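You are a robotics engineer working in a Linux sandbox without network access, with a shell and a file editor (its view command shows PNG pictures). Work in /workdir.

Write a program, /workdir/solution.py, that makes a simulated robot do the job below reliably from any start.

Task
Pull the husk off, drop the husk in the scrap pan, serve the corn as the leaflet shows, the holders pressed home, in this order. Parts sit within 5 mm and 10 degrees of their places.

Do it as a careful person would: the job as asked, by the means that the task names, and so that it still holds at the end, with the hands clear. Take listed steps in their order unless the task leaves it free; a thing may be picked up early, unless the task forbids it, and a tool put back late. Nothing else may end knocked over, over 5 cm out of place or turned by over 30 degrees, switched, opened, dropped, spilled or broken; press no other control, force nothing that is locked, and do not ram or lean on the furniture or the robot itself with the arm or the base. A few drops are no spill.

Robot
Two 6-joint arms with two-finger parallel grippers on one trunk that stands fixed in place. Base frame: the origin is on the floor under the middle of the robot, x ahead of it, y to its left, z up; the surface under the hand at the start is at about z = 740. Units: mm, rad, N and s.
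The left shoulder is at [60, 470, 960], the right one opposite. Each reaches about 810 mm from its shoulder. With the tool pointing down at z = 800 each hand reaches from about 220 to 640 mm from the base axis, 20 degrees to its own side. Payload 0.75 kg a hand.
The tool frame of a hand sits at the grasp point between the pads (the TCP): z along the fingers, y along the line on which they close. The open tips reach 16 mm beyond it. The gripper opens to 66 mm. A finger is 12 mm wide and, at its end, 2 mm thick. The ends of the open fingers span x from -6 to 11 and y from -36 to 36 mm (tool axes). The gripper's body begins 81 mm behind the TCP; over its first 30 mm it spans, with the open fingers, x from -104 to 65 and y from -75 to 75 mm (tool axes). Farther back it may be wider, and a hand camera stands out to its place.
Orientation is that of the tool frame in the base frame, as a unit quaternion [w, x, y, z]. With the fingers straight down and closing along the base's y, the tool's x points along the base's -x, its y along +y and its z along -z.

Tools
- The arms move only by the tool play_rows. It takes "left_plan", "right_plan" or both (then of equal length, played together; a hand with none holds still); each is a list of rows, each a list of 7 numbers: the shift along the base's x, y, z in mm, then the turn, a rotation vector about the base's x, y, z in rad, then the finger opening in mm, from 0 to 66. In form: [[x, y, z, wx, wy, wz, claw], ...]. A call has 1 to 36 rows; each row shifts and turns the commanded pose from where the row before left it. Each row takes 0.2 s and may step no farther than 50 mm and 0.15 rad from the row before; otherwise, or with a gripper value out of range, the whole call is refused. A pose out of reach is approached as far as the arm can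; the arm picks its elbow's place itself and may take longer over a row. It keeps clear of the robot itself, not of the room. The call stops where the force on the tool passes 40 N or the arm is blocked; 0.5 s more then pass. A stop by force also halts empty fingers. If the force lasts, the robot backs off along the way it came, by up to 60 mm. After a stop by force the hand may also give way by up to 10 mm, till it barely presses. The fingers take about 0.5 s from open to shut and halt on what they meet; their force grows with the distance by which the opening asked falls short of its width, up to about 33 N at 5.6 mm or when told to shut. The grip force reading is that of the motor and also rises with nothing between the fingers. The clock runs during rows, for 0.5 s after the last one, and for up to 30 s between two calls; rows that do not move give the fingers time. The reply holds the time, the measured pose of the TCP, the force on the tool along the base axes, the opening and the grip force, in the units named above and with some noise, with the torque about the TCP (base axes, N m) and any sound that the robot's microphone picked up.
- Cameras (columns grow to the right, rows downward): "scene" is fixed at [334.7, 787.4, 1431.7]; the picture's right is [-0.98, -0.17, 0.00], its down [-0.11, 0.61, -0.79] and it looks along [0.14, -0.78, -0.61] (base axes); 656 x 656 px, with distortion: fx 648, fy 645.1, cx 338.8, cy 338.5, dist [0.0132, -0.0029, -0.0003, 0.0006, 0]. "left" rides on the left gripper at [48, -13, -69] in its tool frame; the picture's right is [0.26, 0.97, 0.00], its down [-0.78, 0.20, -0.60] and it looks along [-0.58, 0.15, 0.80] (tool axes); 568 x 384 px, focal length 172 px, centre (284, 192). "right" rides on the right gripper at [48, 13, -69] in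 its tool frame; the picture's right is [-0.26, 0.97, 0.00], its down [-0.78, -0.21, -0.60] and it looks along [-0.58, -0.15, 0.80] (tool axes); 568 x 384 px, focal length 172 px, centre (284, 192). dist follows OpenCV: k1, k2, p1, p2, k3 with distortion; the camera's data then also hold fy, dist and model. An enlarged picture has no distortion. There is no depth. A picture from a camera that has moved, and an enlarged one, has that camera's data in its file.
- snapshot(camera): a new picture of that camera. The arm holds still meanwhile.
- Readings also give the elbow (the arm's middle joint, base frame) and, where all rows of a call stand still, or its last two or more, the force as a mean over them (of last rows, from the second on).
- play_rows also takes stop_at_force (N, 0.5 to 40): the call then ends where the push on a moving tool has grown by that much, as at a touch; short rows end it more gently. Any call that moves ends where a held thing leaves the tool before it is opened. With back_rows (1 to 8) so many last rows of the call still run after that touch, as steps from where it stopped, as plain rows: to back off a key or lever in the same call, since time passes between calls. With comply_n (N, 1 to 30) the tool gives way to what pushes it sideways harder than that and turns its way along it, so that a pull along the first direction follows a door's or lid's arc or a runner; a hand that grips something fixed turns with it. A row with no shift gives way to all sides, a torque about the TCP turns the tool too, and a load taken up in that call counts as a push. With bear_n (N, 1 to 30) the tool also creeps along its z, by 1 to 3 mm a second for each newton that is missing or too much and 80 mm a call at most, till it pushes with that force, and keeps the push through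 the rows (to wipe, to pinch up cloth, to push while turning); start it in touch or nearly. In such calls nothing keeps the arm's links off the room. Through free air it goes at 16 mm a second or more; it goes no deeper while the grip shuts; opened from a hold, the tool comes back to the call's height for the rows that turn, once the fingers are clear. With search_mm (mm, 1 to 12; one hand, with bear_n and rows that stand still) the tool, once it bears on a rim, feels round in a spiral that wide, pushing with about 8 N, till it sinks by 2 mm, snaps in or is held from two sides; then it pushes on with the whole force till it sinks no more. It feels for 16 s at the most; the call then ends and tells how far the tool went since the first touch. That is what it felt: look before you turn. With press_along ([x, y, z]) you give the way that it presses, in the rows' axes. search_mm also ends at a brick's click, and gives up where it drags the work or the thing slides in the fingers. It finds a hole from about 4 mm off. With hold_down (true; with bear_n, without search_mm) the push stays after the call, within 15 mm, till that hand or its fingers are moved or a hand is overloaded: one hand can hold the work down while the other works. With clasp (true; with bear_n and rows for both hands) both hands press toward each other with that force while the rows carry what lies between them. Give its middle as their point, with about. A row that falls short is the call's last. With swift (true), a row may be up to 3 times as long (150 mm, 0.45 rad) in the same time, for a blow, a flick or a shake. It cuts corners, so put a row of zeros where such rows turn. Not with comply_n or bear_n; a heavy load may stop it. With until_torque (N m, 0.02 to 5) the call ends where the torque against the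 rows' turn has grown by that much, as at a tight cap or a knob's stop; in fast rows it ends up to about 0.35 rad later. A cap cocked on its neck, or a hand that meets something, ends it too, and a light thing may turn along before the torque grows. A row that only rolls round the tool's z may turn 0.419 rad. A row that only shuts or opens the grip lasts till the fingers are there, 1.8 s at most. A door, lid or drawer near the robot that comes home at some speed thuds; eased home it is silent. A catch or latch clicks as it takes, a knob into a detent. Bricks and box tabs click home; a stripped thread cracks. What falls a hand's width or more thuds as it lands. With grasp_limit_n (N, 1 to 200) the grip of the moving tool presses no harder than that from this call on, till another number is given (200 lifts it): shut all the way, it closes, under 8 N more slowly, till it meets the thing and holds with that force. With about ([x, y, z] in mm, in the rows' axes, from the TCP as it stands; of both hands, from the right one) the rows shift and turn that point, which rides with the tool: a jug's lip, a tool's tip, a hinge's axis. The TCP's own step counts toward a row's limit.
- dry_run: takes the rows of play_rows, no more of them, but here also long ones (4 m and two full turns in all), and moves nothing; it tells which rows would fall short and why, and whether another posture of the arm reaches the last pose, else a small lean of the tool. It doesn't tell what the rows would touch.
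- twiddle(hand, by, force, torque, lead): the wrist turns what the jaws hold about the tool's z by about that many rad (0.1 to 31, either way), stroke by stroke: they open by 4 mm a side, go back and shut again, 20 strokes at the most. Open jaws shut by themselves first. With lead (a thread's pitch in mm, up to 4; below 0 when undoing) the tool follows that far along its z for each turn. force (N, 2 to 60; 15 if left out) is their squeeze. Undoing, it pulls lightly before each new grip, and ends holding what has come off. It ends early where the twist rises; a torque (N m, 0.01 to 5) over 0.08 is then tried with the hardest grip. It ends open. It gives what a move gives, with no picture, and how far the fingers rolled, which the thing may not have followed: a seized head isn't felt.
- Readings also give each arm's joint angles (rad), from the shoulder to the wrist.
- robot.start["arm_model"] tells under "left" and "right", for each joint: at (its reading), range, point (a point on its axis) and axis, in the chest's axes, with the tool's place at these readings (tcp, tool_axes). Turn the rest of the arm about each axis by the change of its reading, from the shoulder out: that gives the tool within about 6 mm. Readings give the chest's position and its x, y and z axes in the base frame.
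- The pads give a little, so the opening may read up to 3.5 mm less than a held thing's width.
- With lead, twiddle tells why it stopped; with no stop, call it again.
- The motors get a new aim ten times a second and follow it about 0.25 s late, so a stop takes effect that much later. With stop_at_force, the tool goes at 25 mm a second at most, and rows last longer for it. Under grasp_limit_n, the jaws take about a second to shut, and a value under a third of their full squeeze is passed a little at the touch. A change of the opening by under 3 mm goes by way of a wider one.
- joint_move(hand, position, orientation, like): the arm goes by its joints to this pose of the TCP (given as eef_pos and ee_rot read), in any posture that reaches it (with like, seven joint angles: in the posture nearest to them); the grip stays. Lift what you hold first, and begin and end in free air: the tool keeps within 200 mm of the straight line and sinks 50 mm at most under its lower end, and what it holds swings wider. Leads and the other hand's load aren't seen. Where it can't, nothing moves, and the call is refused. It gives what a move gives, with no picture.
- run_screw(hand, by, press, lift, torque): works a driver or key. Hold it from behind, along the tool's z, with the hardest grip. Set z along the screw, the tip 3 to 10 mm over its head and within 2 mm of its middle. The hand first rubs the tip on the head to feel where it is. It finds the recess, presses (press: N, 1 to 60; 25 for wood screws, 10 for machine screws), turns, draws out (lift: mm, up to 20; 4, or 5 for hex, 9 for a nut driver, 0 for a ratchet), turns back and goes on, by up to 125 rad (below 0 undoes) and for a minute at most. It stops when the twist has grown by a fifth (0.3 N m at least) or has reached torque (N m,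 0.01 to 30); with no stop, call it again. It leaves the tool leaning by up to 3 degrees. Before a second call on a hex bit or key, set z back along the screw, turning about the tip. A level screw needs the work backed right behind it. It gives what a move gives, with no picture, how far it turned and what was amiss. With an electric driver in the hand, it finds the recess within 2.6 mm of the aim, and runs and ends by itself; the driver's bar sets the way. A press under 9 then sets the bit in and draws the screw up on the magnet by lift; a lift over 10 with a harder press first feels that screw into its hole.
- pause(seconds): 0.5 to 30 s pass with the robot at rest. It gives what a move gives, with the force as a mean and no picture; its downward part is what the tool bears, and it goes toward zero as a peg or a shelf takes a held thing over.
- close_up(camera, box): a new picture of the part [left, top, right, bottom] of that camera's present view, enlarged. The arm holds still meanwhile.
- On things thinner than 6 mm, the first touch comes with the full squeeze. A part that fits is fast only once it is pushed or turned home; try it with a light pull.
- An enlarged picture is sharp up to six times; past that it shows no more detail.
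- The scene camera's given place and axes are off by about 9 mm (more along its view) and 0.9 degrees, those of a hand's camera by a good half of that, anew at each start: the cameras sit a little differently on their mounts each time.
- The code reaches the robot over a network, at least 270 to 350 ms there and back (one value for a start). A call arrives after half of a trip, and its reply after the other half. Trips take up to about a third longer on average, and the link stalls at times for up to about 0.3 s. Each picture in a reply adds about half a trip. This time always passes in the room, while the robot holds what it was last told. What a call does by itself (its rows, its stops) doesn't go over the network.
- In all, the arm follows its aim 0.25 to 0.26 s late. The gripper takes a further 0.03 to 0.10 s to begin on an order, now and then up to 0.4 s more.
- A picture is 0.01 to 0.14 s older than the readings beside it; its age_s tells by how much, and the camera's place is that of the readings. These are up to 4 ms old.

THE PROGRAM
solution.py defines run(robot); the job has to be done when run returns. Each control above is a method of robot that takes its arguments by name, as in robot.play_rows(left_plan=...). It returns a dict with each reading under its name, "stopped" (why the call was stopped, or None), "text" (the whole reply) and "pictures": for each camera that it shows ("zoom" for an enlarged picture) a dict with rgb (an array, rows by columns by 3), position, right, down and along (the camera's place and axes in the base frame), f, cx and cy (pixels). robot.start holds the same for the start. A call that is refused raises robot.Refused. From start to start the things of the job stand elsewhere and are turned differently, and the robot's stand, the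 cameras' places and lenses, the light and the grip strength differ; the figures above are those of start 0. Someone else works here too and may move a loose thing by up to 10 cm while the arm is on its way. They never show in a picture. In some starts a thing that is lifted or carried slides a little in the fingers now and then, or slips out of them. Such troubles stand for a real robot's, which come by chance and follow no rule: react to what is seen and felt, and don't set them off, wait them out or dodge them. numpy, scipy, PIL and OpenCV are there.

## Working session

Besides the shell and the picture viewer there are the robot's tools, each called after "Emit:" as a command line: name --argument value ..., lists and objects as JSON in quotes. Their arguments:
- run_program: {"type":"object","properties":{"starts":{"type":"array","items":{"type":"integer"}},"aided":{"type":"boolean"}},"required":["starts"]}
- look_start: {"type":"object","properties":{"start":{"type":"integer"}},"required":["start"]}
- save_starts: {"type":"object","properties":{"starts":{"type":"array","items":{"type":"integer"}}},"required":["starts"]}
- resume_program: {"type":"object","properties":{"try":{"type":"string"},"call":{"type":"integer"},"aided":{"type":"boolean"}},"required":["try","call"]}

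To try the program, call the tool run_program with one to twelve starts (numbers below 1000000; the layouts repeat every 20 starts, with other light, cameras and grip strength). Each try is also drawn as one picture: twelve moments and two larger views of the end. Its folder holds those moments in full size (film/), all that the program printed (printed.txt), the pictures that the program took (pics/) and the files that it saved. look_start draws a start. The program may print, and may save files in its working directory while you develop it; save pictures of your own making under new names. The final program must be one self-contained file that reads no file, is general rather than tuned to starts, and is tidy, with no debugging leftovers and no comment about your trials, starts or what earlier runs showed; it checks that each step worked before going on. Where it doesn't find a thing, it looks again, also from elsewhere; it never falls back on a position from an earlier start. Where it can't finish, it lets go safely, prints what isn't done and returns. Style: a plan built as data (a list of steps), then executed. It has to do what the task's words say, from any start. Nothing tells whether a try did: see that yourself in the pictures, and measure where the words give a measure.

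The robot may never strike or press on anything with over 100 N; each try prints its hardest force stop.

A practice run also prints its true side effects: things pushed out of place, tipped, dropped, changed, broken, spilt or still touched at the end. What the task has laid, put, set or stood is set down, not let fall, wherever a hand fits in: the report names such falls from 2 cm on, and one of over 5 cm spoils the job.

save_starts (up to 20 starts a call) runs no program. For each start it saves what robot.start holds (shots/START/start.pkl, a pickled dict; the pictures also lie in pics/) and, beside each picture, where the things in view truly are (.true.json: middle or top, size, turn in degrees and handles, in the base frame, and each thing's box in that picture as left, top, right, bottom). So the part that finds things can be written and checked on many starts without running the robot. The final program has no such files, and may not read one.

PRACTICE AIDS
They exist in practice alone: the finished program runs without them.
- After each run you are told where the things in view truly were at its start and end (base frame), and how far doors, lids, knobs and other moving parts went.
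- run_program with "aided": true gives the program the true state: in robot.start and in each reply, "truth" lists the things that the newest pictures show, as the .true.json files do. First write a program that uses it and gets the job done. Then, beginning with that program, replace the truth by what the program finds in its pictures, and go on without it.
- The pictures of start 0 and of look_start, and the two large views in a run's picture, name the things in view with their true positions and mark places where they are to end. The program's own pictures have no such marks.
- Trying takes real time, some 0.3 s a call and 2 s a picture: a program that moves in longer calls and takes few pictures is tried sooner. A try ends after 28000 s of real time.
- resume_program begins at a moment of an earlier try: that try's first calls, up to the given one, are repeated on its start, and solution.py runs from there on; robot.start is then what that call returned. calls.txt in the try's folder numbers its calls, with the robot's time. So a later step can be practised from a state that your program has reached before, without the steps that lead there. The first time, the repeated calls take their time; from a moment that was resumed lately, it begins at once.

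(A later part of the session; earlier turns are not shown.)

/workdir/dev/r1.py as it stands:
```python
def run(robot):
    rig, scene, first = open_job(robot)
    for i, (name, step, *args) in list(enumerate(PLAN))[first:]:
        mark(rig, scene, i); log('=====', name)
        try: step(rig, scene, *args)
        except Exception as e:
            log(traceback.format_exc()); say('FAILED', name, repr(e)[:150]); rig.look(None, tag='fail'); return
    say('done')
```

Emit:
run_program --starts '[0,1,2,11]' --aided true

```text
start 0: the program ran to its end; ended at 155 s after 71 calls; force stops 0; side effects: none; picture: runs/017_start0/film.png
truly, at the start (base frame, mm): husk middle [330.0, 315.0, 778.0], turned -91.0 degrees; scrap pan inside top [529.0, -292.0, 744.0], turned 90.0 degrees; corn server middle [456.0, -31.0, 749.0], turned -87.0 degrees; trimmed cob middle [330.0, 248.0, 778.0], turned 91.0 degrees; trimmed cob middle [407.0, 257.0, 774.0], turned -95.0 degrees; trimmed cob middle [484.0, 257.0, 774.0], turned -95.0 degrees; trimmed cob middle [561.0, 257.0, 774.0], turned -96.0 degrees; butter crock middle [373.0, -386.0, 770.0], turned -94.0 degrees; corn holder middle [364.0, -182.0, 786.0], turned -94.0 degrees; corn holder middle [360.0, -228.0, 786.0], turned -94.0 degrees; corn holder middle [357.0, -274.0, 786.0], turned -94.0 degrees; corn holder middle [354.0, -319.0, 786.0], turned -94.0 degrees; corn holder middle [412.0, -185.0, 786.0], turned -94.0 degrees; corn holder middle [408.0, -231.0, 786.0], turned -94.0 degrees; corn holder middle [405.0, -277.0, 786.0], turned -94.0 degrees; corn holder middle [402.0, -323.0, 786.0], turned -94.0 degrees
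truly, at the end (base frame, mm): husk middle [533.0, -289.0, 771.0], turned 2.0 degrees; corn server middle [456.0, -31.0, 749.0], turned -87.0 degrees; trimmed cob middle [332.0, 249.0, 774.0], turned -89.0 degrees; trimmed cob middle [407.0, 257.0, 774.0], turned -89.0 degrees; trimmed cob middle [484.0, 257.0, 774.0], turned -89.0 degrees; trimmed cob middle [561.0, 257.0, 774.0], turned -89.0 degrees; butter crock middle [373.0, -386.0, 770.0], turned -94.0 degrees; corn holder middle [364.0, -182.0, 786.0], turned -94.0 degrees; corn holder middle [360.0, -228.0, 786.0], turned -94.0 degrees; corn holder middle [357.0, -274.0, 786.0], turned -94.0 degrees; corn holder middle [354.0, -319.0, 786.0], turned -94.0 degrees; corn holder middle [412.0, -185.0, 786.0], turned -94.0 degrees; corn holder middle [408.0, -231.0, 786.0], turned -94.0 degrees; corn holder middle [405.0, -277.0, 786.0], turned -94.0 degrees; corn holder middle [402.0, -323.0, 786.0], turned -94.0 degrees; scrap pan middle [529.0, -292.0, 765.0], turned -90.0 degrees
[153s #70] FAILED drop the husk in the scrap pan Trouble('the husk is not seen in the pan')

start 1: the program ran to its end; ended at 220 s after 99 calls; force stops 0; side effects: cob is still touched; picture: runs/017_start1/film.png
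truly, at the start (base frame, mm): husk middle [336.0, 329.0, 778.0], turned -96.0 degrees; scrap pan inside top [527.0, -286.0, 744.0], turned 80.0 degrees; corn server middle [455.0, 10.0, 749.0], turned -94.0 degrees; trimmed cob middle [330.0, 262.0, 778.0], turned 86.0 degrees; trimmed cob middle [408.0, 265.0, 774.0], turned -100.0 degrees; trimmed cob middle [484.0, 258.0, 774.0], turned -100.0 degrees; trimmed cob middle [561.0, 252.0, 774.0], turned -100.0 degrees; butter crock middle [354.0, -389.0, 770.0], turned -93.0 degrees; corn holder middle [341.0, -185.0, 786.0], turned -93.0 degrees; corn holder middle [339.0, -231.0, 786.0], turned -93.0 degrees; corn holder middle [336.0, -277.0, 786.0], turned -93.0 degrees; corn holder middle [334.0, -323.0, 786.0], turned -93.0 degrees; corn holder middle [389.0, -187.0, 786.0], turned -93.0 degrees; corn holder middle [387.0, -233.0, 786.0], turned -93.0 degrees; corn holder middle [384.0, -279.0, 786.0], turned -93.0 degrees; corn holder middle [382.0, -325.0, 786.0], turned -93.0 degrees
truly, at the end (base frame, mm): husk middle [529.0, -277.0, 771.0], turned -5.0 degrees; corn server middle [455.0, 14.0, 749.0], turned -94.0 degrees; trimmed cob middle [349.0, 324.0, 944.0], turned -91.0 degrees; trimmed cob middle [408.0, 265.0, 774.0], turned -62.0 degrees; trimmed cob middle [484.0, 258.0, 774.0], turned -62.0 degrees; trimmed cob middle [561.0, 252.0, 774.0], turned -62.0 degrees; butter crock middle [354.0, -389.0, 770.0], turned -93.0 degrees; corn holder middle [341.0, -185.0, 786.0], turned -93.0 degrees; corn holder middle [339.0, -231.0, 786.0], turned -93.0 degrees; corn holder middle [336.0, -277.0, 786.0], turned -93.0 degrees; corn holder middle [334.0, -323.0, 786.0], turned -93.0 degrees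; corn holder middle [389.0, -187.0, 786.0], turned -93.0 degrees; corn holder middle [387.0, -233.0, 786.0], turned -93.0 degrees; corn holder middle [384.0, -279.0, 786.0], turned -93.0 degrees; corn holder middle [382.0, -325.0, 786.0], turned -93.0 degrees; cob board middle [449.0, 299.0, 748.0], turned -95.0 degrees
[218s #98] FAILED lay cob 1 in its groove Trouble('the server is not where it stood')

start 2: the program ran to its end; ended at 172 s after 77 calls; force stops 0; side effects: none; picture: runs/017_start2/film.png
truly, at the start (base frame, mm): husk middle [330.0, 315.0, 778.0], turned -91.0 degrees; scrap pan inside top [524.0, -285.0, 744.0], turned 92.0 degrees; corn server middle [433.0, 5.0, 749.0], turned -88.0 degrees; trimmed cob middle [330.0, 248.0, 778.0], turned 91.0 degrees; trimmed cob middle [407.0, 257.0, 774.0], turned -95.0 degrees; trimmed cob middle [484.0, 257.0, 774.0], turned -95.0 degrees; trimmed cob middle [561.0, 257.0, 774.0], turned -96.0 degrees; butter crock middle [368.0, -376.0, 770.0], turned -89.0 degrees; corn holder middle [340.0, -173.0, 786.0], turned -89.0 degrees; corn holder middle [341.0, -219.0, 786.0], turned -89.0 degrees; corn holder middle [341.0, -265.0, 786.0], turned -89.0 degrees; corn holder middle [342.0, -311.0, 786.0], turned -89.0 degrees; corn holder middle [388.0, -172.0, 786.0], turned -89.0 degrees; corn holder middle [389.0, -218.0, 786.0], turned -89.0 degrees; corn holder middle [389.0, -264.0, 786.0], turned -89.0 degrees; corn holder middle [390.0, -310.0, 786.0], turned -89.0 degrees
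truly, at the end (base frame, mm): husk middle [526.0, -278.0, 771.0], turned 10.0 degrees; corn server middle [433.0, 5.0, 749.0], turned -88.0 degrees; trimmed cob middle [331.0, 249.0, 774.0], turned -89.0 degrees; trimmed cob middle [407.0, 257.0, 774.0], turned -89.0 degrees; trimmed cob middle [484.0, 257.0, 774.0], turned -89.0 degrees; trimmed cob middle [561.0, 257.0, 774.0], turned -89.0 degrees; butter crock middle [368.0, -376.0, 770.0], turned -89.0 degrees; corn holder middle [340.0, -173.0, 786.0], turned -89.0 degrees; corn holder middle [341.0, -219.0, 786.0], turned -89.0 degrees; corn holder middle [341.0, -265.0, 786.0], turned -89.0 degrees; corn holder middle [342.0, -311.0, 786.0], turned -89.0 degrees; corn holder middle [388.0, -172.0, 786.0], turned -89.0 degrees; corn holder middle [389.0, -218.0, 786.0], turned -89.0 degrees; corn holder middle [389.0, -264.0, 786.0], turned -89.0 degrees; corn holder middle [390.0, -310.0, 786.0], turned -89.0 degrees; scrap pan middle [524.0, -285.0, 765.0], turned -88.0 degrees
[170s #76] FAILED drop the husk in the scrap pan Trouble('the husk is not seen in the pan')

start 11: the program ran to its end; ended at 190 s after 86 calls; force stops 0; side effects: cob/husk is still touched; picture: runs/017_start11/film.png
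truly, at the start (base frame, mm): husk middle [339.0, 366.0, 778.0], turned -100.0 degrees; scrap pan inside top [530.0, -290.0, 744.0], turned 90.0 degrees; corn server middle [448.0, -32.0, 749.0], turned -88.0 degrees; trimmed cob middle [329.0, 300.0, 778.0], turned 82.0 degrees; trimmed cob middle [406.0, 297.0, 774.0], turned -104.0 degrees; trimmed cob middle [482.0, 285.0, 774.0], turned -104.0 degrees; trimmed cob middle [558.0, 273.0, 774.0], turned -105.0 degrees; butter crock middle [375.0, -388.0, 770.0], turned -87.0 degrees; corn holder middle [341.0, -187.0, 786.0], turned -87.0 degrees; corn holder middle [343.0, -233.0, 786.0], turned -87.0 degrees; corn holder middle [345.0, -279.0, 786.0], turned -87.0 degrees; corn holder middle [348.0, -325.0, 786.0], turned -87.0 degrees; corn holder middle [389.0, -185.0, 786.0], turned -87.0 degrees; corn holder middle [391.0, -230.0, 786.0], turned -87.0 degrees; corn holder middle [393.0, -276.0, 786.0], turned -87.0 degrees; corn holder middle [395.0, -322.0, 786.0], turned -87.0 degrees
truly, at the end (base frame, mm): husk middle [344.0, -260.0, 898.0], turned 91.0 degrees; scrap pan inside top [530.0, -290.0, 744.0], turned 90.0 degrees; corn server middle [448.0, -32.0, 749.0], turned -88.0 degrees; trimmed cob middle [326.0, 261.0, 774.0], turned -100.0 degrees; trimmed cob middle [406.0, 297.0, 774.0], turned -100.0 degrees; trimmed cob middle [482.0, 285.0, 774.0], turned -100.0 degrees; trimmed cob middle [558.0, 273.0, 774.0], turned -100.0 degrees; corn holder middle [341.0, -187.0, 786.0], turned -87.0 degrees; corn holder middle [343.0, -233.0, 786.0], turned -87.0 degrees; corn holder middle [345.0, -279.0, 786.0], turned -87.0 degrees; corn holder middle [348.0, -325.0, 786.0], turned -87.0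 degrees; corn holder middle [389.0, -185.0, 786.0], turned -87.0 degrees; corn holder middle [391.0, -230.0, 786.0], turned -87.0 degrees; corn holder middle [393.0, -276.0, 786.0], turned -87.0 degrees; corn holder middle [395.0, -322.0, 786.0], turned -87.0 degrees; holder board middle [370.0, -291.0, 758.0], turned -87.0 degrees
[189s #85] FAILED drop the husk in the scrap pan Trouble('the pan was not found')
```

```bash
cd /workdir; wc -l src/*.py dev/dbg.py dev/r1.py; cat src/a_geom.py src/b_arm.py
```

```text
  146 src/a_geom.py
  267 src/b_arm.py
  231 src/c_view.py
  144 src/d_server.py
  180 src/e_things.py
  110 src/f_scene.py
   53 src/g_grips.py
   55 src/m_survey.py
  242 src/n_handle.py
   87 src/p_husk.py
  203 src/q_serve.py
  164 src/r_holders.py
   44 src/y_plan.py
   63 dev/dbg.py
    8 dev/r1.py
 1997 total
import copy

import cv2
import numpy as np
from scipy.optimize import least_squares
from scipy.spatial.transform import Rotation

DEG = np.pi / 180
TABLE = 740.0
UP = np.array([0.0, 0.0, 1.0])


class Trouble(Exception):
    """A step did not work out."""


# ---------------------------------------------------------------- geometry

def vec(*values):
    return np.array(values, float)


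def unit(v):
    return v / (np.linalg.norm(v, axis=-1, keepdims=True) + 1e-12)


def turn(w):
    return cv2.Rodrigues(np.asarray(w, float))[0]


def rot_y(a):
    c, s = np.cos(a), np.sin(a)
    return np.array([[c, 0, s], [0, 1, 0], [-s, 0, c]])


def rot_z(a):
    c, s = np.cos(a), np.sin(a)
    return np.array([[c, -s, 0], [s, c, 0], [0, 0, 1]])


def rotvec(R):
    return Rotation.from_matrix(R).as_rotvec()


def level(heading):
    """The level unit vector with this heading."""
    return vec(np.cos(heading), np.sin(heading), 0)


def heading_of(v):
    return np.arctan2(v[1], v[0])


def wrap(a):
    return (a + np.pi) % (2 * np.pi) - np.pi


class Pose:
    """A rigid frame: origin p, axes in the columns of R."""

    def __init__(self, p, R):
        self.p, self.R = np.asarray(p, float), R

    def __mul__(self, other):
        return Pose(self.p + self.R @ other.p, self.R @ other.R)

    def inverse(self):
        return Pose(-self.R.T @ self.p, self.R.T)

    def outer(self, points):
        return np.asarray(points) @ self.R.T + self.p

    def inner(self, points):
        return (np.asarray(points) - self.p) @ self.R

    def shifted(self, d):
        return Pose(self.p + d, self.R)

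    def nudged(self, x):
        """Shifted by x[:3] and turned about its own origin by x[3:6]."""
        return Pose(self.p + x[:3], turn(x[3:6]) @ self.R)

    def towards(self, other, t):
        return self.nudged(t * np.r_[other.p - self.p, rotvec(other.R @ self.R.T)])


def tool_axes(heading, lean, bank=0.0, camera_up=True):
    """Fingers lean from straight down toward a heading and are banked about that heading."""
    R = rot_z(heading) @ turn([bank, 0, 0]) @ rot_y(-lean) @ np.diag([1.0, -1.0, -1.0])
    return R if camera_up else R @ rot_z(np.pi)


# ---------------------------------------------------------------- arm model

SHOULDER = {"left": vec(60, 470, 960), "right": vec(60, -470, 960)}
MIRROR = {"left": vec(-1, 1, 1, -1, 1, -1), "right": np.ones(6)}
UPPER_ARM, FOREARM, HAND = vec(59.55, 0, 300), 300.0, 199.7
JOINT_LOW = vec(-3.05, -1.81, 0.035, -3.05, -1.83, -3.05)
JOINT_HIGH = vec(3.05, 1.22, 3.10, 3.05, 2.19, 3.05)


def arm_frames(side, q):
    """Elbow, wrist and the frames along the arm at joint angles q."""
    q = q * MIRROR[side]
    waist = rot_z(q[0])
    elbow = SHOULDER[side] + waist @ rot_y(q[1]) @ UPPER_ARM
    forearm = waist @ rot_y(q[1] + q[2]) @ rot_z(q[3])
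    wrist = elbow + forearm[:, 2] * FOREARM
    R = forearm @ rot_y(q[4]) @ rot_z(q[5])
    return waist, elbow, forearm, wrist, Pose(wrist + R[:, 2] * HAND, R)


def forward(side, q):
    return arm_frames(side, q)[-1]


def inverse(side, pose):
    """Joint angles for a tool pose (elbow up, wrist bent down), or None beyond the reach."""
    w = pose.p - pose.R[:, 2] * HAND - SHOULDER[side]
    d, upper = np.linalg.norm(w), np.linalg.norm(UPPER_ARM)
    if not 100 < d < upper + FOREARM:
        return None
    crank = np.arctan2(UPPER_ARM[0], UPPER_ARM[2])
    first = np.arctan2(np.hypot(w[0], w[1]), w[2]) - np.arccos(
        (upper ** 2 + d ** 2 - FOREARM ** 2) / (2 * upper * d))
    bend = np.pi - np.arccos((upper ** 2 + FOREARM ** 2 - d ** 2) / (2 * upper * FOREARM))
    M = (rot_z(heading_of(w)) @ rot_y(first + bend)).T @ pose.R
    return MIRROR[side] * vec(heading_of(w), first - crank, bend + crank, np.arctan2(M[1, 2], M[0, 2]),
                              np.arccos(np.clip(M[2, 2], -1, 1)), np.arctan2(M[2, 1], -M[2, 0]))


def joint_torques(side, q, force=None, at=None, load=0.0):
    """Torques (N m) on the joints from a force at a point, or else from gravity with a load (kg) in the hand."""
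    waist, elbow, forearm, wrist, tool = arm_frames(side, q)
    shoulder = SHOULDER[side]
    axes = np.array([UP, waist[:, 1], waist[:, 1], forearm[:, 2], forearm[:, 1], tool.R[:, 2]])
    pivots = np.array([shoulder, shoulder, elbow, wrist, wrist, wrist])
    if force is not None:
        pushes = [(force, at, 6)]
    else:
        masses = [(0.8, shoulder + 0.7 * (elbow - shoulder), 2), (0.75, elbow + 0.6 * (wrist - elbow), 3),
                  (0.95, tool.outer([-8, 0, -115]), 6), (load, tool.p, 6)]
        pushes = [(-9.81 * mass * UP, point, joints) for mass, point, joints in masses]
    torques = sum((np.cross(point - pivots, f) * axes).sum(1) * (np.arange(6) < joints)
                  for f, point, joints in pushes)
    return torques * MIRROR[side] / 1000


# ---------------------------------------------------------------- arm control

SAG = vec(0, 2.75, 2.0, 22, 22, 22) / 1000        # rad per N m of gravity
SLACK = vec(4.5, 3.5, 8, 3.2, 3.2, 3.2) / 1000    # rad by which a joint trails its command
SLACK_PER_TORQUE = vec(0, 1.23, 0, 0, 0, 0) / 1000
JOINT_READINGS = [0, 1, 3, 4, 5, 6]
HAND_CORNERS = np.array([(x, s * y, z) for s in (-1, 1) for x, y, z in
                         [(3, 36, 16), (65, 35, -78), (-102, 25, -96), (-111, 25, -117), (25, 75, -81),
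                          (-25, 75, -81), (45, 45, -210), (-45, 45, -210)]])
WRIST_OVER_TRUNK = ([150, 204, 205], [900, 866, 0])      # at these x, the robot keeps its wrists above these z
SAFE_Z = TABLE + 105      # nothing within reach on the table is as high
INWARD = {"left": -1, "right": 1}      # the way along y in which each hand faces the other
PARKED = {side: Pose(vec(340, -330 * way, 950), tool_axes(way * 90 * DEG, 10 * DEG)) for side, way in INWARD.items()}


class Arm:
    """One arm: its calibration, its readings, and commands that allow for sag and friction."""

    def __init__(self, side, reply):
        self.side = side
        self.offset = np.zeros(6)      # true joint angles less their readings
        self.drift = np.zeros(6)       # what sag and friction do beyond their model
        self.way = np.zeros(6)         # the way in which each joint last moved
        self.thing = self.held = None  # what the hand holds, and its pose in the tool's frame
        self.bound = False             # what it holds is fast to something else
        self.rise = 1.4                # mm above a hole at which its spikes go in
        self.astray = True             # the robot's command is not known exactly
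        self.read(reply)
        self.claw = min(66.0, self.width)
        self.command = self.reading.copy()
        self.lens = View(reply["pictures"][side])
        self.mount = self.given_mount = self.read_pose.inverse() * self.lens.pose

    def read(self, reply):
        w, x, y, z = reply[self.side + "_ee_rot"]
        self.read_pose = Pose(reply[self.side + "_eef_pos"], Rotation.from_quat([x, y, z, w]).as_matrix())
        self.reading = np.array(reply[self.side + "_joint angles"])[JOINT_READINGS]
        self.width = reply[self.side + "_gripper_width"]
        self.force = np.array(reply[self.side + "_contact_force"])
        # The reading of the TCP is finer than those of the joints.
        at = forward(self.side, self.reading).p
        J = 1000 * np.array([joint_torques(self.side, self.reading, way, at) for way in np.eye(3)])
        self.reading += J.T @ np.linalg.solve(J @ J.T + 150 ** 2 * np.eye(3), self.read_pose.p - at)

    @property
    def q(self):
        return self.reading + self.offset

    @property
    def pose(self):
        """Where the tool truly is."""
        return forward(self.side, self.q)

    def solve(self, pose, margin=0.05):
        """True joint angles for a pose, or None if it is not well within reach."""
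        q = inverse(self.side, pose)
        if q is None or q[4] < 0.15 or q[2] < 0.3 + margin:
            return None
        read = q - self.offset
        x, _, z = arm_frames(self.side, read)[3]
        if z < np.interp(x, *WRIST_OVER_TRUNK):
            return None
        return q if np.all(read > JOINT_LOW + margin) and np.all(read < JOINT_HIGH - margin) else None

    def line(self, *poses, start=None):
        """Joint path that takes the tool in straight lines through these poses."""
        path = [self.q if start is None else start]
        for pose in poses:
            first = forward(self.side, path[-1])
            span = np.linalg.norm(pose.p - first.p) / 12 + np.linalg.norm(rotvec(pose.R @ first.R.T)) / 0.06
            for t in np.linspace(0, 1, int(span) + 2)[1:]:
                q = inverse(self.side, first.towards(pose, t))
                if q is None or np.abs(q - path[-1]).max() > 1.0:
                    raise Trouble(f"the {self.side} hand cannot follow a line to {pose.p.round()}")
                path.append(q)
        return path

    def lowest(self, pose):
        cargo = [self.held.outer(self.thing.kind.points)] if self.thing else []
        return pose.outer(np.vstack([HAND_CORNERS, *cargo]))[:, 2].min()

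    def raised(self, pose, floor=SAFE_Z):
        """The pose lifted until the hand clears the floor, and drawn in if it must be."""
        pose = pose.shifted(UP * max(0, floor - self.lowest(pose)))
        inward = unit((SHOULDER[self.side] - pose.p) * [1, 1, 0])
        for mm in range(0, 100, 4):
            if self.solve(pose.shifted(mm * inward), 0.02) is not None:
                return pose.shifted(mm * inward)
        raise Trouble(f"the {self.side} hand cannot pass over {pose.p.round()}")

    def route(self, pose, floor=SAFE_Z):
        """Joint path to a pose: straight up, over everything on the table, and straight down."""
        if self.solve(pose, 0.02) is None:
            raise Trouble(f"the {self.side} hand cannot reach {pose.p.round()}")
        path = self.line(self.raised(self.pose, floor))
        first, last = path[-1], inverse(self.side, self.raised(pose, floor))
        for q in np.linspace(first, last, int(np.abs(last - first).max() / 0.1) + 2)[1:]:
            path.append(inverse(self.side, self.raised(forward(self.side, q), floor)))
        return path + self.line(pose, start=last)[1:]

    def lag(self, q, way):
        """How far the command must lie beyond joint angles q while the joints move in these ways."""
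        torque = joint_torques(self.side, q, load=self.thing.kind.mass if self.thing else 0)
        return -SAG * torque + way * (SLACK + SLACK_PER_TORQUE * np.abs(torque))

    def timed(self, path, speed):
        """Resamples a joint path into one point a row, easing in and out."""
        dense = [path[0]]
        for q in path[1:]:
            dense += list(np.linspace(dense[-1], q, int(np.abs(q - dense[-1]).max() / 0.05) + 2)[1:])
        poses = [forward(self.side, q) for q in dense]
        steps = [max(np.linalg.norm(b.p - a.p) / (speed / 5), np.linalg.norm(rotvec(b.R @ a.R.T)) / 0.115,
                     np.abs(qb - qa).max() / 0.16, 1e-6)
                 for a, b, qa, qb in zip(poses, poses[1:], dense, dense[1:])]
        rows = np.r_[0, np.cumsum(steps)]
        count = int(np.ceil(rows[-1] + 1.8))
        pace = np.minimum(np.minimum(0.55 * np.arange(1, count + 1), 0.3 * np.arange(count, 0, -1)), 1)
        return [np.array([np.interp(t, rows, column) for column in np.array(dense).T])
                for t in np.cumsum(pace) / pace.sum() * rows[-1]]

    def commands(self, points):
        """The commanded joint angles that make the arm pass through these true ones."""
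        out = []
        for before, q in zip([self.q] + points, points):
            self.way = np.where(np.abs(q - before) > 2e-4, np.sign(q - before), self.way)
            out.append(q - self.offset + self.drift + self.lag(q, self.way))
        return out

    def step(self, change):
        """The command that moves the joints by a small change, across their slack if they turn back."""
        way = np.where(np.abs(change) > 3e-4, np.sign(change), self.way)
        command = self.command + change + self.lag(self.q, way) - self.lag(self.q, self.way)
        self.way = way
        return command

    def learn(self, before):
        """After a move through free air: notes what the model missed in the joints that have moved."""
        missed = self.command - self.reading - self.lag(self.q, self.way)
        moved = (self.q - before) * self.way > 0.001
        self.drift = np.clip(np.where(moved, 0.3 * self.drift + 0.7 * missed, self.drift), -0.03, 0.03)

    def rows(self, commands):
        """Rows for play_rows that lead from the present command through these."""
        out = []
        for q in commands:
            a, b = forward(self.side, self.command), forward(self.side, q)
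            step = np.r_[b.p - a.p, rotvec(b.R @ a.R.T)]
            parts = int(max(np.linalg.norm(step[:3]) / 49, np.linalg.norm(step[3:]) / 0.148)) + 1
            out += [[*map(float, step / parts), float(self.claw)]] * parts
            self.command = q
        return out


class Rig:
    """The robot with both arms."""

    def __init__(self, robot):
        self.robot = robot
        self.left, self.right = Arm("left", robot.start), Arm("right", robot.start)
        self.arms = (self.left, self.right)
        self.snaps = 0      # how many have been heard

    def note(self, reply):
        for arm in self.arms:
            arm.read(reply)
        self.reply = reply
        self.snaps += reply["text"].count("snap")

    def sync(self, arm, q):
        """Moves by the joints to true angles q, after which the command is known exactly."""
        command = q - arm.offset + arm.lag(q, 0)
        pose = forward(arm.side, command)
        x, y, z, w = Rotation.from_matrix(pose.R).as_quat()
        self.note(self.robot.joint_move(hand=arm.side, position=pose.p.tolist(), orientation=[w, x, y, z],
                                        like=np.insert(command, 2, 0).tolist()))
        arm.command, arm.way, arm.astray = command, np.zeros(6), False

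    def play(self, commands, hold=0):
        """Plays the commands of one or both arms together; hold adds rows that stand still."""
        plans = {arm: arm.rows(qs) for arm, qs in commands.items()}
        length = max(len(rows) for rows in plans.values()) + hold
        for arm, rows in plans.items():
            rows += [[0.0] * 6 + [float(arm.claw)]] * (length - len(rows))
        for first in range(0, length, 36):
            self.note(self.robot.play_rows(**{arm.side + "_plan": rows[first:first + 36]
                                              for arm, rows in plans.items()}))
            if self.reply["stopped"] or "out of reach" in self.reply["text"]:
                for arm in plans:
                    arm.command, arm.astray = arm.reading + arm.drift + arm.lag(arm.q, 0), True
                raise Trouble(f"a move was cut short: {self.reply['stopped'] or 'out of reach'}")

    def ease(self, commands):
        """Takes one or both arms to commands that lie close by."""
        self.play({arm: [arm.command + (q - arm.command) * t for t in (0.5, 0.9, 1)] for arm, q in commands.items()})

    def follow(self, paths, speed=170, free=True):
        """Takes one or both arms along joint paths; free tells that they touch nothing."""
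        before = {arm: arm.q for arm in paths}
        points = {arm: arm.timed(path, speed) for arm, path in paths.items()}
        self.play({arm: arm.commands(qs) for arm, qs in points.items()})
        for arm, qs in points.items():
            if free:
                arm.learn(qs[-4] if len(qs) > 6 else before[arm])

    def move(self, arm, *poses, speed=170, free=True):
        self.follow({arm: arm.line(*poses)}, speed, free)

    def go(self, arm, pose, alone=True):
        """Takes a hand to a pose by way of free air; the other one gives way unless they work together."""
        if alone:
            self.give_way(arm, pose)
        if arm.astray:
            self.move(arm, arm.raised(arm.pose), speed=100, free=False)
            self.sync(arm, arm.q)
        self.follow({arm: arm.route(pose)}, 200)

    def give_way(self, arm, pose):
        """Parks the other hand if it is near a pose to which this one will go."""
        if (self.other(arm).pose.p[1] - pose.p[1]) * INWARD[arm.side] < 270:
            self.park(self.other(arm))

    def park(self, arm):
        if np.linalg.norm(arm.pose.p - PARKED[arm.side].p) > 25:
            self.go(arm, PARKED[arm.side], alone=False)

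    def other(self, arm):
        return self.left if arm is self.right else self.right

    def settle(self, arm, pose, within=1.2, tries=4):
        """Corrects what friction has left of the error to a pose."""
        goal = inverse(arm.side, pose)
        for _ in range(tries):
            if np.linalg.norm(arm.pose.p - pose.p) < within and np.abs(goal - arm.q).max() < 0.015:
                break
            before, error = arm.q, goal - arm.q
            self.ease({arm: arm.step(error * (np.abs(error) > vec(1, 1, 1.2, 2.5, 2.5, 5) / 1000))})
            arm.learn(before)

    def grip(self, arm, width):
        """Opens or shuts the fingers and returns the opening."""
        arm.claw = width
        self.play({arm: []}, hold=1)
        return arm.width

    def look(self, arm=None, box=None):
        """A picture from a hand's camera (with its true pose) or from the scene camera."""
        name = arm.side if arm else "scene"
        if box is None:
            picture = self.robot.snapshot(camera=name)["pictures"][name]
        else:
            picture = self.robot.close_up(camera=name, box=[int(b) for b in box])["pictures"]["zoom"]
        view = View(picture)
        if arm:
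            arm.reading = inverse(arm.side, view.pose * arm.given_mount.inverse())
            view.arm, view.reading, view.width = arm, arm.reading, arm.width
            view.pose = arm.pose * arm.mount
        return view

    def look_closely(self, arm, points):
        """An enlarged picture of the place round these points."""
        pixels = arm.lens.pixel((arm.pose * arm.mount).inner(points))
        size = vec(arm.lens.breadth, arm.lens.height)
        half = size / 2 * np.clip((np.ptp(pixels, axis=0) / size).max(), 0.2, 1)
        middle = np.clip((pixels.min(0) + pixels.max(0)) / 2, half, size - half)
        return self.look(arm, np.r_[middle - half, middle + half])
```

```bash
cd /workdir; cat src/c_view.py src/d_server.py
```

```text
# ---------------------------------------------------------------- pictures

class View:
    """A picture with its camera. The camera's frame has x to the right, y down and z along the view."""

    def __init__(self, picture):
        self.rgb = np.ascontiguousarray(picture["rgb"])
        self.f, self.centre = picture["f"], vec(picture["cx"], picture["cy"])
        self.height, self.breadth = self.rgb.shape[:2]
        if "dist" in picture:
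            lens = np.array([[self.f, 0, self.centre[0] - 0.5], [0, picture["fy"], self.centre[1] - 0.5], [0, 0, 1]])
            ideal = lens.copy()
            ideal[1, 1] = self.f
            self.rgb = cv2.undistort(self.rgb, lens, np.array(picture["dist"], float), None, ideal)
        u, _, v = np.linalg.svd(np.stack([picture["right"], picture["down"], picture["along"]], 1))
        self.pose = Pose(picture["position"], u @ v)
        self.image = cv2.GaussianBlur(np.sqrt(self.rgb.astype(np.float32) / 255), (0, 0), 0.7)
        self.arm = None

    def coarser(self, times):
        """The same view with pixels so many times as wide."""
        view = copy.copy(self)
        view.image = cv2.resize(self.image, None, fx=1 / times, fy=1 / times, interpolation=cv2.INTER_AREA)
        view.f, view.centre, (view.height, view.breadth) = self.f / times, self.centre / times, view.image.shape[:2]
        return view

    def pixel(self, points):
        """Where points given in the camera's frame are seen."""
        return self.centre + self.f * points[..., :2] / np.maximum(points[..., 2:], 1e-3)

    def project(self, points):
        return self.pixel(self.pose.inner(points))

    def ray(self, pixels):
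        flat = (np.asarray(pixels, float) - self.centre) / self.f
        return np.concatenate([flat, np.ones(flat.shape[:-1] + (1,))], -1)

    def on_plane(self, pixels, z):
        """The points at height z that are seen in these pixels."""
        d = self.ray(pixels) @ self.pose.R.T
        return self.pose.p + d * (z - self.pose.p[2]) / np.minimum(d[..., 2:], -1e-3)

    def shows(self, pixels, margin=2):
        return np.all((pixels > margin) & (pixels < vec(self.breadth, self.height) - margin), -1)

    def sample(self, image, pixels):
        at = (np.clip(pixels, -1e4, 1e4) - 0.5).astype(np.float32).reshape(len(pixels), -1, 2)
        values = cv2.remap(image, at[..., 0], at[..., 1], cv2.INTER_LINEAR, borderMode=cv2.BORDER_REPLICATE)
        return values.reshape(pixels.shape[:-1] + image.shape[2:])


def segment(a, b, count):
    """Edge samples (point, tangent) along a straight edge."""
    a, b = vec(*a), vec(*b)
    t = (np.arange(count)[:, None] + 0.5) / count
    return np.hstack([a + (b - a) * t, np.tile(unit(b - a), (count, 1))])


def circle(centre, radius, count):
    """Edge samples along a circle about the z axis."""
    a = np.arange(count) * 2 * np.pi / count
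    return np.hstack([centre + radius * np.stack([np.cos(a), np.sin(a), 0 * a], 1),
                      np.stack([-np.sin(a), np.cos(a), 0 * a], 1)])


def turned_part(*profile):
    """Corner points of a convex round part, from (z, radius) pairs."""
    return np.vstack([circle(vec(0, 0, z), radius, 32)[:, :3] for z, radius in profile])


def silhouette(parts, camera, spacing, wanted=None):
    """Edge samples round the outline of a solid of convex parts, with the inside against their normals."""
    def flat(points):
        points = camera.inner(points)
        return points[:, :2] / np.maximum(points[:, 2:], 1.0)

    rings = [part[cv2.convexHull(flat(part).astype(np.float32), returnPoints=False)[::-1, 0]] for part in parts]
    edges = []
    for ring in rings[:wanted]:
        steps = np.roll(ring, -1, 0) - ring
        way = np.r_[0, np.cumsum(np.linalg.norm(steps, axis=1))]
        at = np.arange(spacing / 2, way[-1], spacing)
        k = np.searchsorted(way, at) - 1
        points = ring[k] + unit(steps[k]) * (at - way[k])[:, None]
        free = np.ones(len(points), bool)
        for other in (flat(r) for r in rings if r is not ring):
            normals = unit(np.roll(other, -1, 0) - other)[:, ::-1] * [-1, 1]
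            free &= (flat(points) @ normals.T - (other * normals).sum(1)).max(1) > 0.002
        edges.append(np.hstack([points, unit(steps[k])])[free])
    return np.vstack(edges)


def find_edges(view, edges, reach, response):
    """Looks across each edge sample (camera's frame) for the best edge within reach (pixels).

    Returns its pixel, the normal and its strength."""
    at = view.pixel(edges[:, :3])
    along = unit(view.pixel(edges[:, :3] + 0.5 * edges[:, 3:]) - at)
    normal = along[:, ::-1] * [-1, 1]
    span = int(np.ceil(np.max(reach))) + 2
    steps = np.arange(-span, span + 1)
    across = at[:, None] + normal[:, None] * steps[:, None]
    profile = sum(view.sample(view.image, across + along[:, None] * t) for t in (-1.5, 0, 1.5)) / 3
    strength = response(profile) * view.shows(across[:, 1:-1])
    steps, reach = steps[1:-1], reach[:, None]
    peak = np.zeros(strength.shape, bool)
    peak[:, 1:-1] = (strength[:, 1:-1] >= strength[:, :-2]) & (strength[:, 1:-1] > strength[:, 2:])
    score = np.sqrt(np.maximum(strength, 0)) * peak * np.exp(-1.4 * (steps / reach) ** 2) * (np.abs(steps) <= reach)
    row, top = np.arange(len(edges)), np.clip(score.argmax(1), 1, len(steps) - 2)
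    a, b, c = (strength[row, top + k] for k in (-1, 0, 1))
    shift = steps[top] + np.clip(0.5 * (a - c) / np.minimum(a - 2 * b + c, -1e-9), -0.5, 0.5)
    return at + normal * shift[:, None], normal, b * (score[row, top] > 0)


def colour_step(colour):
    """A response to edges that have this colour on their inner side."""
    def response(profile):
        c = colour(profile)
        return c[:, :-2] - c[:, 2:]
    return response


def gauss_newton(residuals, x):
    r = residuals(x)
    J = np.stack([(residuals(x + 1e-4 * e) - r) / 1e-4 for e in np.eye(len(x))], 1)
    return x - np.linalg.lstsq(J, r, rcond=None)[0]


class EdgeFit:
    """Fits a thing to the edges in a picture.

    camera(x) is the camera's pose in the thing's frame; each x is a priori 0 give or take 1. Each feature is a
    pair: edges(camera) gives the samples that can be seen, and response rates the edges found across them.
    reaches are the search widths in mm, round by round. score counts the samples found, share is their part."""

    def __init__(self, view, camera, x, features, reaches, faint=0.015, noise=1.0):
        self.x = np.array(x, float)
        for mm in reaches:
            eye, found = camera(self.x), []
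            for edges, response in features:
                samples = edges(eye)
                seen = np.hstack([eye.inner(samples[:, :3]), samples[:, 3:] @ eye.R])
                use = (seen[:, 2] > 15) & view.shows(view.pixel(seen[:, :3]), 3)
                if use.any():
                    reach = np.clip(mm * view.f / seen[use, 2], 2, 60)
                    found.append((samples[use, :3], reach, *find_edges(view, seen[use], reach, response)))
            if sum(len(f[0]) for f in found) < 6:
                self.share = self.score = 0.0
                return
            self.points, reach, self.at, self.normal, strength = map(np.concatenate, zip(*found))
            trust = np.clip((strength - faint) / (3.3 * faint), 0, 1)
            for _ in range(3):
                weight = np.sqrt(trust) / (1 + (self.misses(view, camera(self.x)) / (0.3 * reach)) ** 2) / noise
                self.x = gauss_newton(lambda x: np.r_[weight * self.misses(view, camera(x)), x], self.x)
            miss = np.abs(self.misses(view, camera(self.x))) / reach
            self.good = (trust > 0.3) & (miss < 0.5)
            self.score = (trust * np.exp(-4 * miss ** 2)).sum()
            self.share = self.score / len(miss)

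    def misses(self, view, eye):
        return ((view.pixel(eye.inner(self.points)) - self.at) * self.normal).sum(1)


def best(fits):
    return max(fits, key=lambda fit: fit.score, default=None)


# ---------------------------------------------------------------- the fingers in their own camera

TIP_Z, TIP_X = 16.0, (-2.4, 7.9)
GAP_PER_WIDTH = 1.037
FINGER_SECTIONS = np.array([(-58, -24, 29, 30), (-40, -22, 29, 28), (-32, -19, 17.5, 24), (TIP_Z, *TIP_X, 1.8)])


def finger_edges(width):
    edges = []
    for s in (-1, 1):
        y = s * width / 2 * GAP_PER_WIDTH
        back, front = vec(TIP_X[0], y, TIP_Z), vec(TIP_X[1], y + s * 1.74, TIP_Z)
        edges += [segment(back, (TIP_X[1], y, TIP_Z), 8),
                  segment(front, front + 22 * vec(0.199, s * 0.444, -1), 14),
                  segment(back, back + 22 * vec(-0.346, s * 0.094, -1), 14)]
    return np.vstack(edges)


def behind_fingers(view, points, grow=1.0):
    """Tells which points (camera's frame) the camera's own fingers hide."""
    eye, points = view.arm.mount.p, view.arm.mount.outer(points)
    z = np.r_[np.arange(-57, TIP_Z, 1.5), TIP_Z + grow]
    t = (z - eye[2]) / np.maximum(points[:, 2:] - eye[2], 1e-3)
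    x, y = (eye[k] + t * (points[:, k, None] - eye[k]) for k in (0, 1))
    back, front, thick = (np.interp(z, FINGER_SECTIONS[:, 0], FINGER_SECTIONS[:, k]) for k in (1, 2, 3))
    y = np.abs(y) - view.width / 2 * GAP_PER_WIDTH
    return np.any((t > 0) & (t < 1.03) & (x > back - grow) & (x < front + grow) & (y > -grow) & (y < thick + grow), 1)


def unhidden(view, edges):
    """Wraps edges(camera) so that it leaves out what the fingers hide."""
    def visible(eye):
        samples = edges(eye)
        return samples[~behind_fingers(view, eye.inner(samples[:, :3]))]
    return visible


def finger_mask(view):
    """Pixels in which the fingers hide the table."""
    rows, columns = np.indices((view.height // 4, view.breadth // 4))
    rays = view.ray(4 * np.stack([columns, rows], -1).reshape(-1, 2) + 2)
    hidden = behind_fingers(view, 500 * rays).reshape(rows.shape).astype(np.uint8)
    return cv2.resize(hidden, (view.breadth, view.height), interpolation=cv2.INTER_NEAREST) > 0


def calibrate_mount(view):
    """Finds where the camera sits from its picture of the open fingers before the server."""
    given, edges = view.arm.mount, finger_edges(view.width)
    spread = vec(8, 8, 10, 0.004, 0.004, 0.008)
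    blue = cv2.GaussianBlur(view.image[..., 2], (0, 0), 2.5)
    slope = np.hypot(cv2.Sobel(blue, -1, 1, 0), cv2.Sobel(blue, -1, 0, 1)) * (cv2.erode(blue, np.ones((11, 11))) < 0.6)
    grid = np.stack(np.meshgrid(*[np.arange(-n, n + 1, 1.5) for n in (18, 15, 27)]), -1).reshape(-1, 3)
    pixels = view.pixel(given.inner(edges[None, :, :3] - grid[:, None]))
    scores = np.sqrt(view.sample(slope, pixels) * view.shows(pixels)).mean(1)

    def response(profile):
        b = profile[..., 2]
        return np.abs(b[:, 2:] - b[:, :-2]) * (np.minimum(b[:, 2:], b[:, :-2]) < 0.65)

    fit = best(EdgeFit(view, lambda x: given.nudged(x * spread), np.r_[grid[i], 0, 0, 0] / spread,
                       [(lambda eye: edges, response)], (3, 1.5, 0.7, 0.5), 0.03) for i in np.argsort(-scores)[:4])
    return given.nudged(fit.x * spread) if fit.score > 0.6 * len(edges) else None


# ---------------------------------------------------------------- the server
# Its frame lies on the table under its middle; x points to the ring and y along the grooves.

GROOVES = -127.0 + 65 * np.arange(4)
GROOVE_TOP, GROOVE_FLOOR, GROOVE_END = 22.35, 10.8, 85.1      # half widths and half length
PLATE_Z, LIP_Z, RIB_Z = 8.2, 13.0, 18.0
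PLATE_X, PLATE_Y, RIBS_END = 162.0, 91.7, 103.4
RING_X, RING_IN, RING_OUT, RING_Z = 134.2, 23.7, 27.8, 15.3


def server_edges():
    tops = np.r_[-PLATE_X, (GROOVES[:, None] + [-GROOVE_TOP, GROOVE_TOP]).ravel(), RIBS_END]
    at_lip = np.interp(LIP_Z, [PLATE_Z, RIB_Z], [GROOVE_FLOOR, GROOVE_TOP])
    edges = [segment((x, -83, RIB_Z), (x, 83, RIB_Z), 24) for x in tops]
    edges += [circle(vec(RING_X, 0, RING_Z), radius, 24) for radius in (RING_IN, RING_OUT)]
    for s in (-1, 1):
        end, side = s * GROOVE_END, s * PLATE_Y
        for x in GROOVES:
            edges += [segment((x + s * GROOVE_FLOOR, -81, PLATE_Z), (x + s * GROOVE_FLOOR, 81, PLATE_Z), 24),
                      segment((x - GROOVE_FLOOR, end, LIP_Z), (x + GROOVE_FLOOR, end, LIP_Z), 5)]
            edges += [segment((x + t * GROOVE_TOP, end, RIB_Z), (x + t * at_lip, end, LIP_Z), 2) for t in (-1, 1)]
        edges += [segment((a + 1, end, RIB_Z), (b - 1, end, RIB_Z), 5) for a, b in tops.reshape(-1, 2)]
        edges += [segment((6 - PLATE_X, side, LIP_Z), (RIBS_END - 2, side, LIP_Z), 40),
                  segment((14 - PLATE_X, side, 0.5), (PLATE_X - 32, side, 0.5), 40),
                  segment((RIBS_END + 3, side, PLATE_Z), (PLATE_X - 32, side, PLATE_Z), 5),
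                  segment((PLATE_X, s * 30, PLATE_Z), (PLATE_X, s * 60, PLATE_Z), 6)]
    return np.vstack(edges)


SERVER_EDGES = server_edges()


def server_height(x, y):
    off_groove = np.abs(x - GROOVES[np.clip(np.round((x - GROOVES[0]) / 65), 0, 3).astype(int)])
    plate = (np.abs(x) < PLATE_X) & (np.abs(y) < PLATE_Y)
    ribbed = plate & (x < RIBS_END)
    ribs = np.interp(off_groove, [GROOVE_FLOOR, GROOVE_TOP], [PLATE_Z, RIB_Z])
    height = np.where(ribbed, np.where(np.abs(y) < GROOVE_END, ribs, LIP_Z), plate * PLATE_Z)
    r = np.hypot(x - RING_X, y)
    return np.where((r > RING_IN) & (r < RING_OUT), RING_Z, height)


def visible_server_edges(eye):
    points = SERVER_EDGES[:, :3]
    sight = points[:, None] + unit(eye.p - points)[:, None] * np.arange(1.5, 30, 1.5)[:, None]
    return SERVER_EDGES[np.all(sight[..., 2] > server_height(sight[..., 0], sight[..., 1]) - 0.01, 1)]


def blueness(c):
    return (c[..., 2] - c[..., 0]) / (c.sum(-1) + 0.3)


def server_response(profile):
    """Colour steps with the server's blue on one side, and no finger on the other."""
    wide = np.pad(profile, ((0, 0), (1, 1), (0, 0)), "edge")
    blue = blueness(wide)
    finger = (wide.mean(-1) < 0.5) & (np.abs(blue) < 0.035)
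    fitting = (np.maximum(blue[:, :-4], blue[:, 4:]) > 0.02) & ~finger[:, :-4] & ~finger[:, 4:]
    return np.linalg.norm(profile[:, 2:] - profile[:, :-2], axis=-1) * fitting


def server_outline(view):
    """Rays (camera's frame) to where the server's blue borders on the table."""
    blue = blueness(view.image)
    mask = cv2.morphologyEx(((blue > 0) & ~finger_mask(view)).astype(np.uint8), cv2.MORPH_OPEN, np.ones((3, 3)))
    rows, columns = np.indices(mask.shape)
    ground = view.on_plane(np.stack([columns, rows], -1) + 0.5, TABLE + 10)
    mask &= (np.abs(ground[..., 0] - 450) < 270) & (np.abs(ground[..., 1]) < 450)
    labels = cv2.connectedComponents(mask)[1]
    deep_blue = np.bincount(labels.ravel(), ((blue > 0.05) * mask).ravel())
    mask = (deep_blue > max(60, 0.2 * deep_blue.max()))[labels].astype(np.uint8)
    wood = cv2.dilate((blue < -0.055).astype(np.uint8), np.ones((7, 7)))
    border = (mask - cv2.erode(mask, np.ones((3, 3)))) & wood
    return view.ray(np.argwhere(border)[::2, ::-1] + 0.5), ground[mask > 0]


def match_outline(rays, camera, x):
    """Adjusts x until the rays from camera(x) meet the server's outline."""
    def residuals(x):
        eye = camera(x)
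        d = rays @ eye.R.T
        points = eye.p + d * ((PLATE_Z - eye.p[2]) / np.minimum(d[:, 2], -0.05))[:, None]
        radius = np.where(points[:, 0] > 0, 30, 5)
        out = np.abs(points[:, :2]) - [PLATE_X, PLATE_Y] + radius[:, None]
        return np.r_[(np.linalg.norm(np.maximum(out, 0), axis=1) + np.minimum(out.max(1), 0) - radius) / 3, 3 * x]

    for scale in (6, 2, 1):
        x = least_squares(residuals, x, loss="cauchy", f_scale=scale, max_nfev=30).x
    return x


def planar(x, y, yaw):
    return Pose(vec(x, y, TABLE), rot_z(yaw))


def seek_server(view, guess=None, doubt=1.0):
    """Finds the server in a picture whose camera's pose is in some doubt. Returns the fit, or None."""
    rays, ground = server_outline(view)
    if len(rays) < 40:
        return None
    if guess is None:
        hull = cv2.convexHull(ground[:, :2].astype(np.float32))
        (x, y), (a, b), angle = cv2.minAreaRect(hull)
        yaw = (angle + (0 if a > b else 90) + 90) % 180 - 90
        guess = planar(x, y, yaw * DEG)
    spread = np.r_[40, 40, 0.2, doubt * vec(10, 10, 10, 0.05, 0.05, 0.05)]

    def camera(x):
        x = x * spread
        return (guess * Pose(vec(x[0], x[1], 0), rot_z(x[2]))).inverse() * view.pose.nudged(x[3:])

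    x = match_outline(rays, camera, np.zeros(9))
    trials = [x + vec(dx, 0, 0, 0, 0, dz, 0, 0, 0) / spread for dx in (0, -7, 7) for dz in (0, -6 * doubt, 6 * doubt)]
    features = [(unhidden(view, visible_server_edges), server_response)]
    rough = best(EdgeFit(view, camera, x, features, (5, 3, 2)) for x in trials)
    fit = EdgeFit(view, camera, rough.x, features, (2, 1.2))
    fit.server = guess * Pose(vec(*(fit.x * spread)[:2], 0), rot_z(fit.x[2] * spread[2]))
    return fit if fit.share > 0.4 and fit.score > 100 else None


def adjust_arms(sightings, server):
    """The joint offsets, mount errors and server's pose that agree with all (view, fit) sightings of it.

    Also returns by how many pixels each sighting is missed."""
    arms = list(dict.fromkeys(view.arm for view, _ in sightings))
    spread = np.r_[vec(1.2, 1.2, 1.2, 2.5, 2.5, 2.5) * DEG, 0.7, 0.7, 0.7, 0.003, 0.003, 0.005]

    def unpack(x):
        return (server * Pose(vec(50 * x[0], 50 * x[1], 0), rot_z(0.2 * x[2])),
                {arm: x[3 + 12 * i:15 + 12 * i] * spread for i, arm in enumerate(arms)})

    def misses(x):
        place, errors = unpack(x)
        for view, fit in sightings:
            arm, error = view.arm, errors[view.arm]
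            camera = place.inverse() * forward(arm.side, view.reading + error[:6]) * arm.mount.nudged(error[6:])
            yield fit.misses(view, camera)[fit.good]

    x = np.zeros(3 + 12 * len(arms))
    for _ in range(5):
        x = gauss_newton(lambda x: np.concatenate([3 * x, *misses(x)]), x)
    return *unpack(x), np.array([np.sqrt(np.mean(miss ** 2)) for miss in misses(x)])
```

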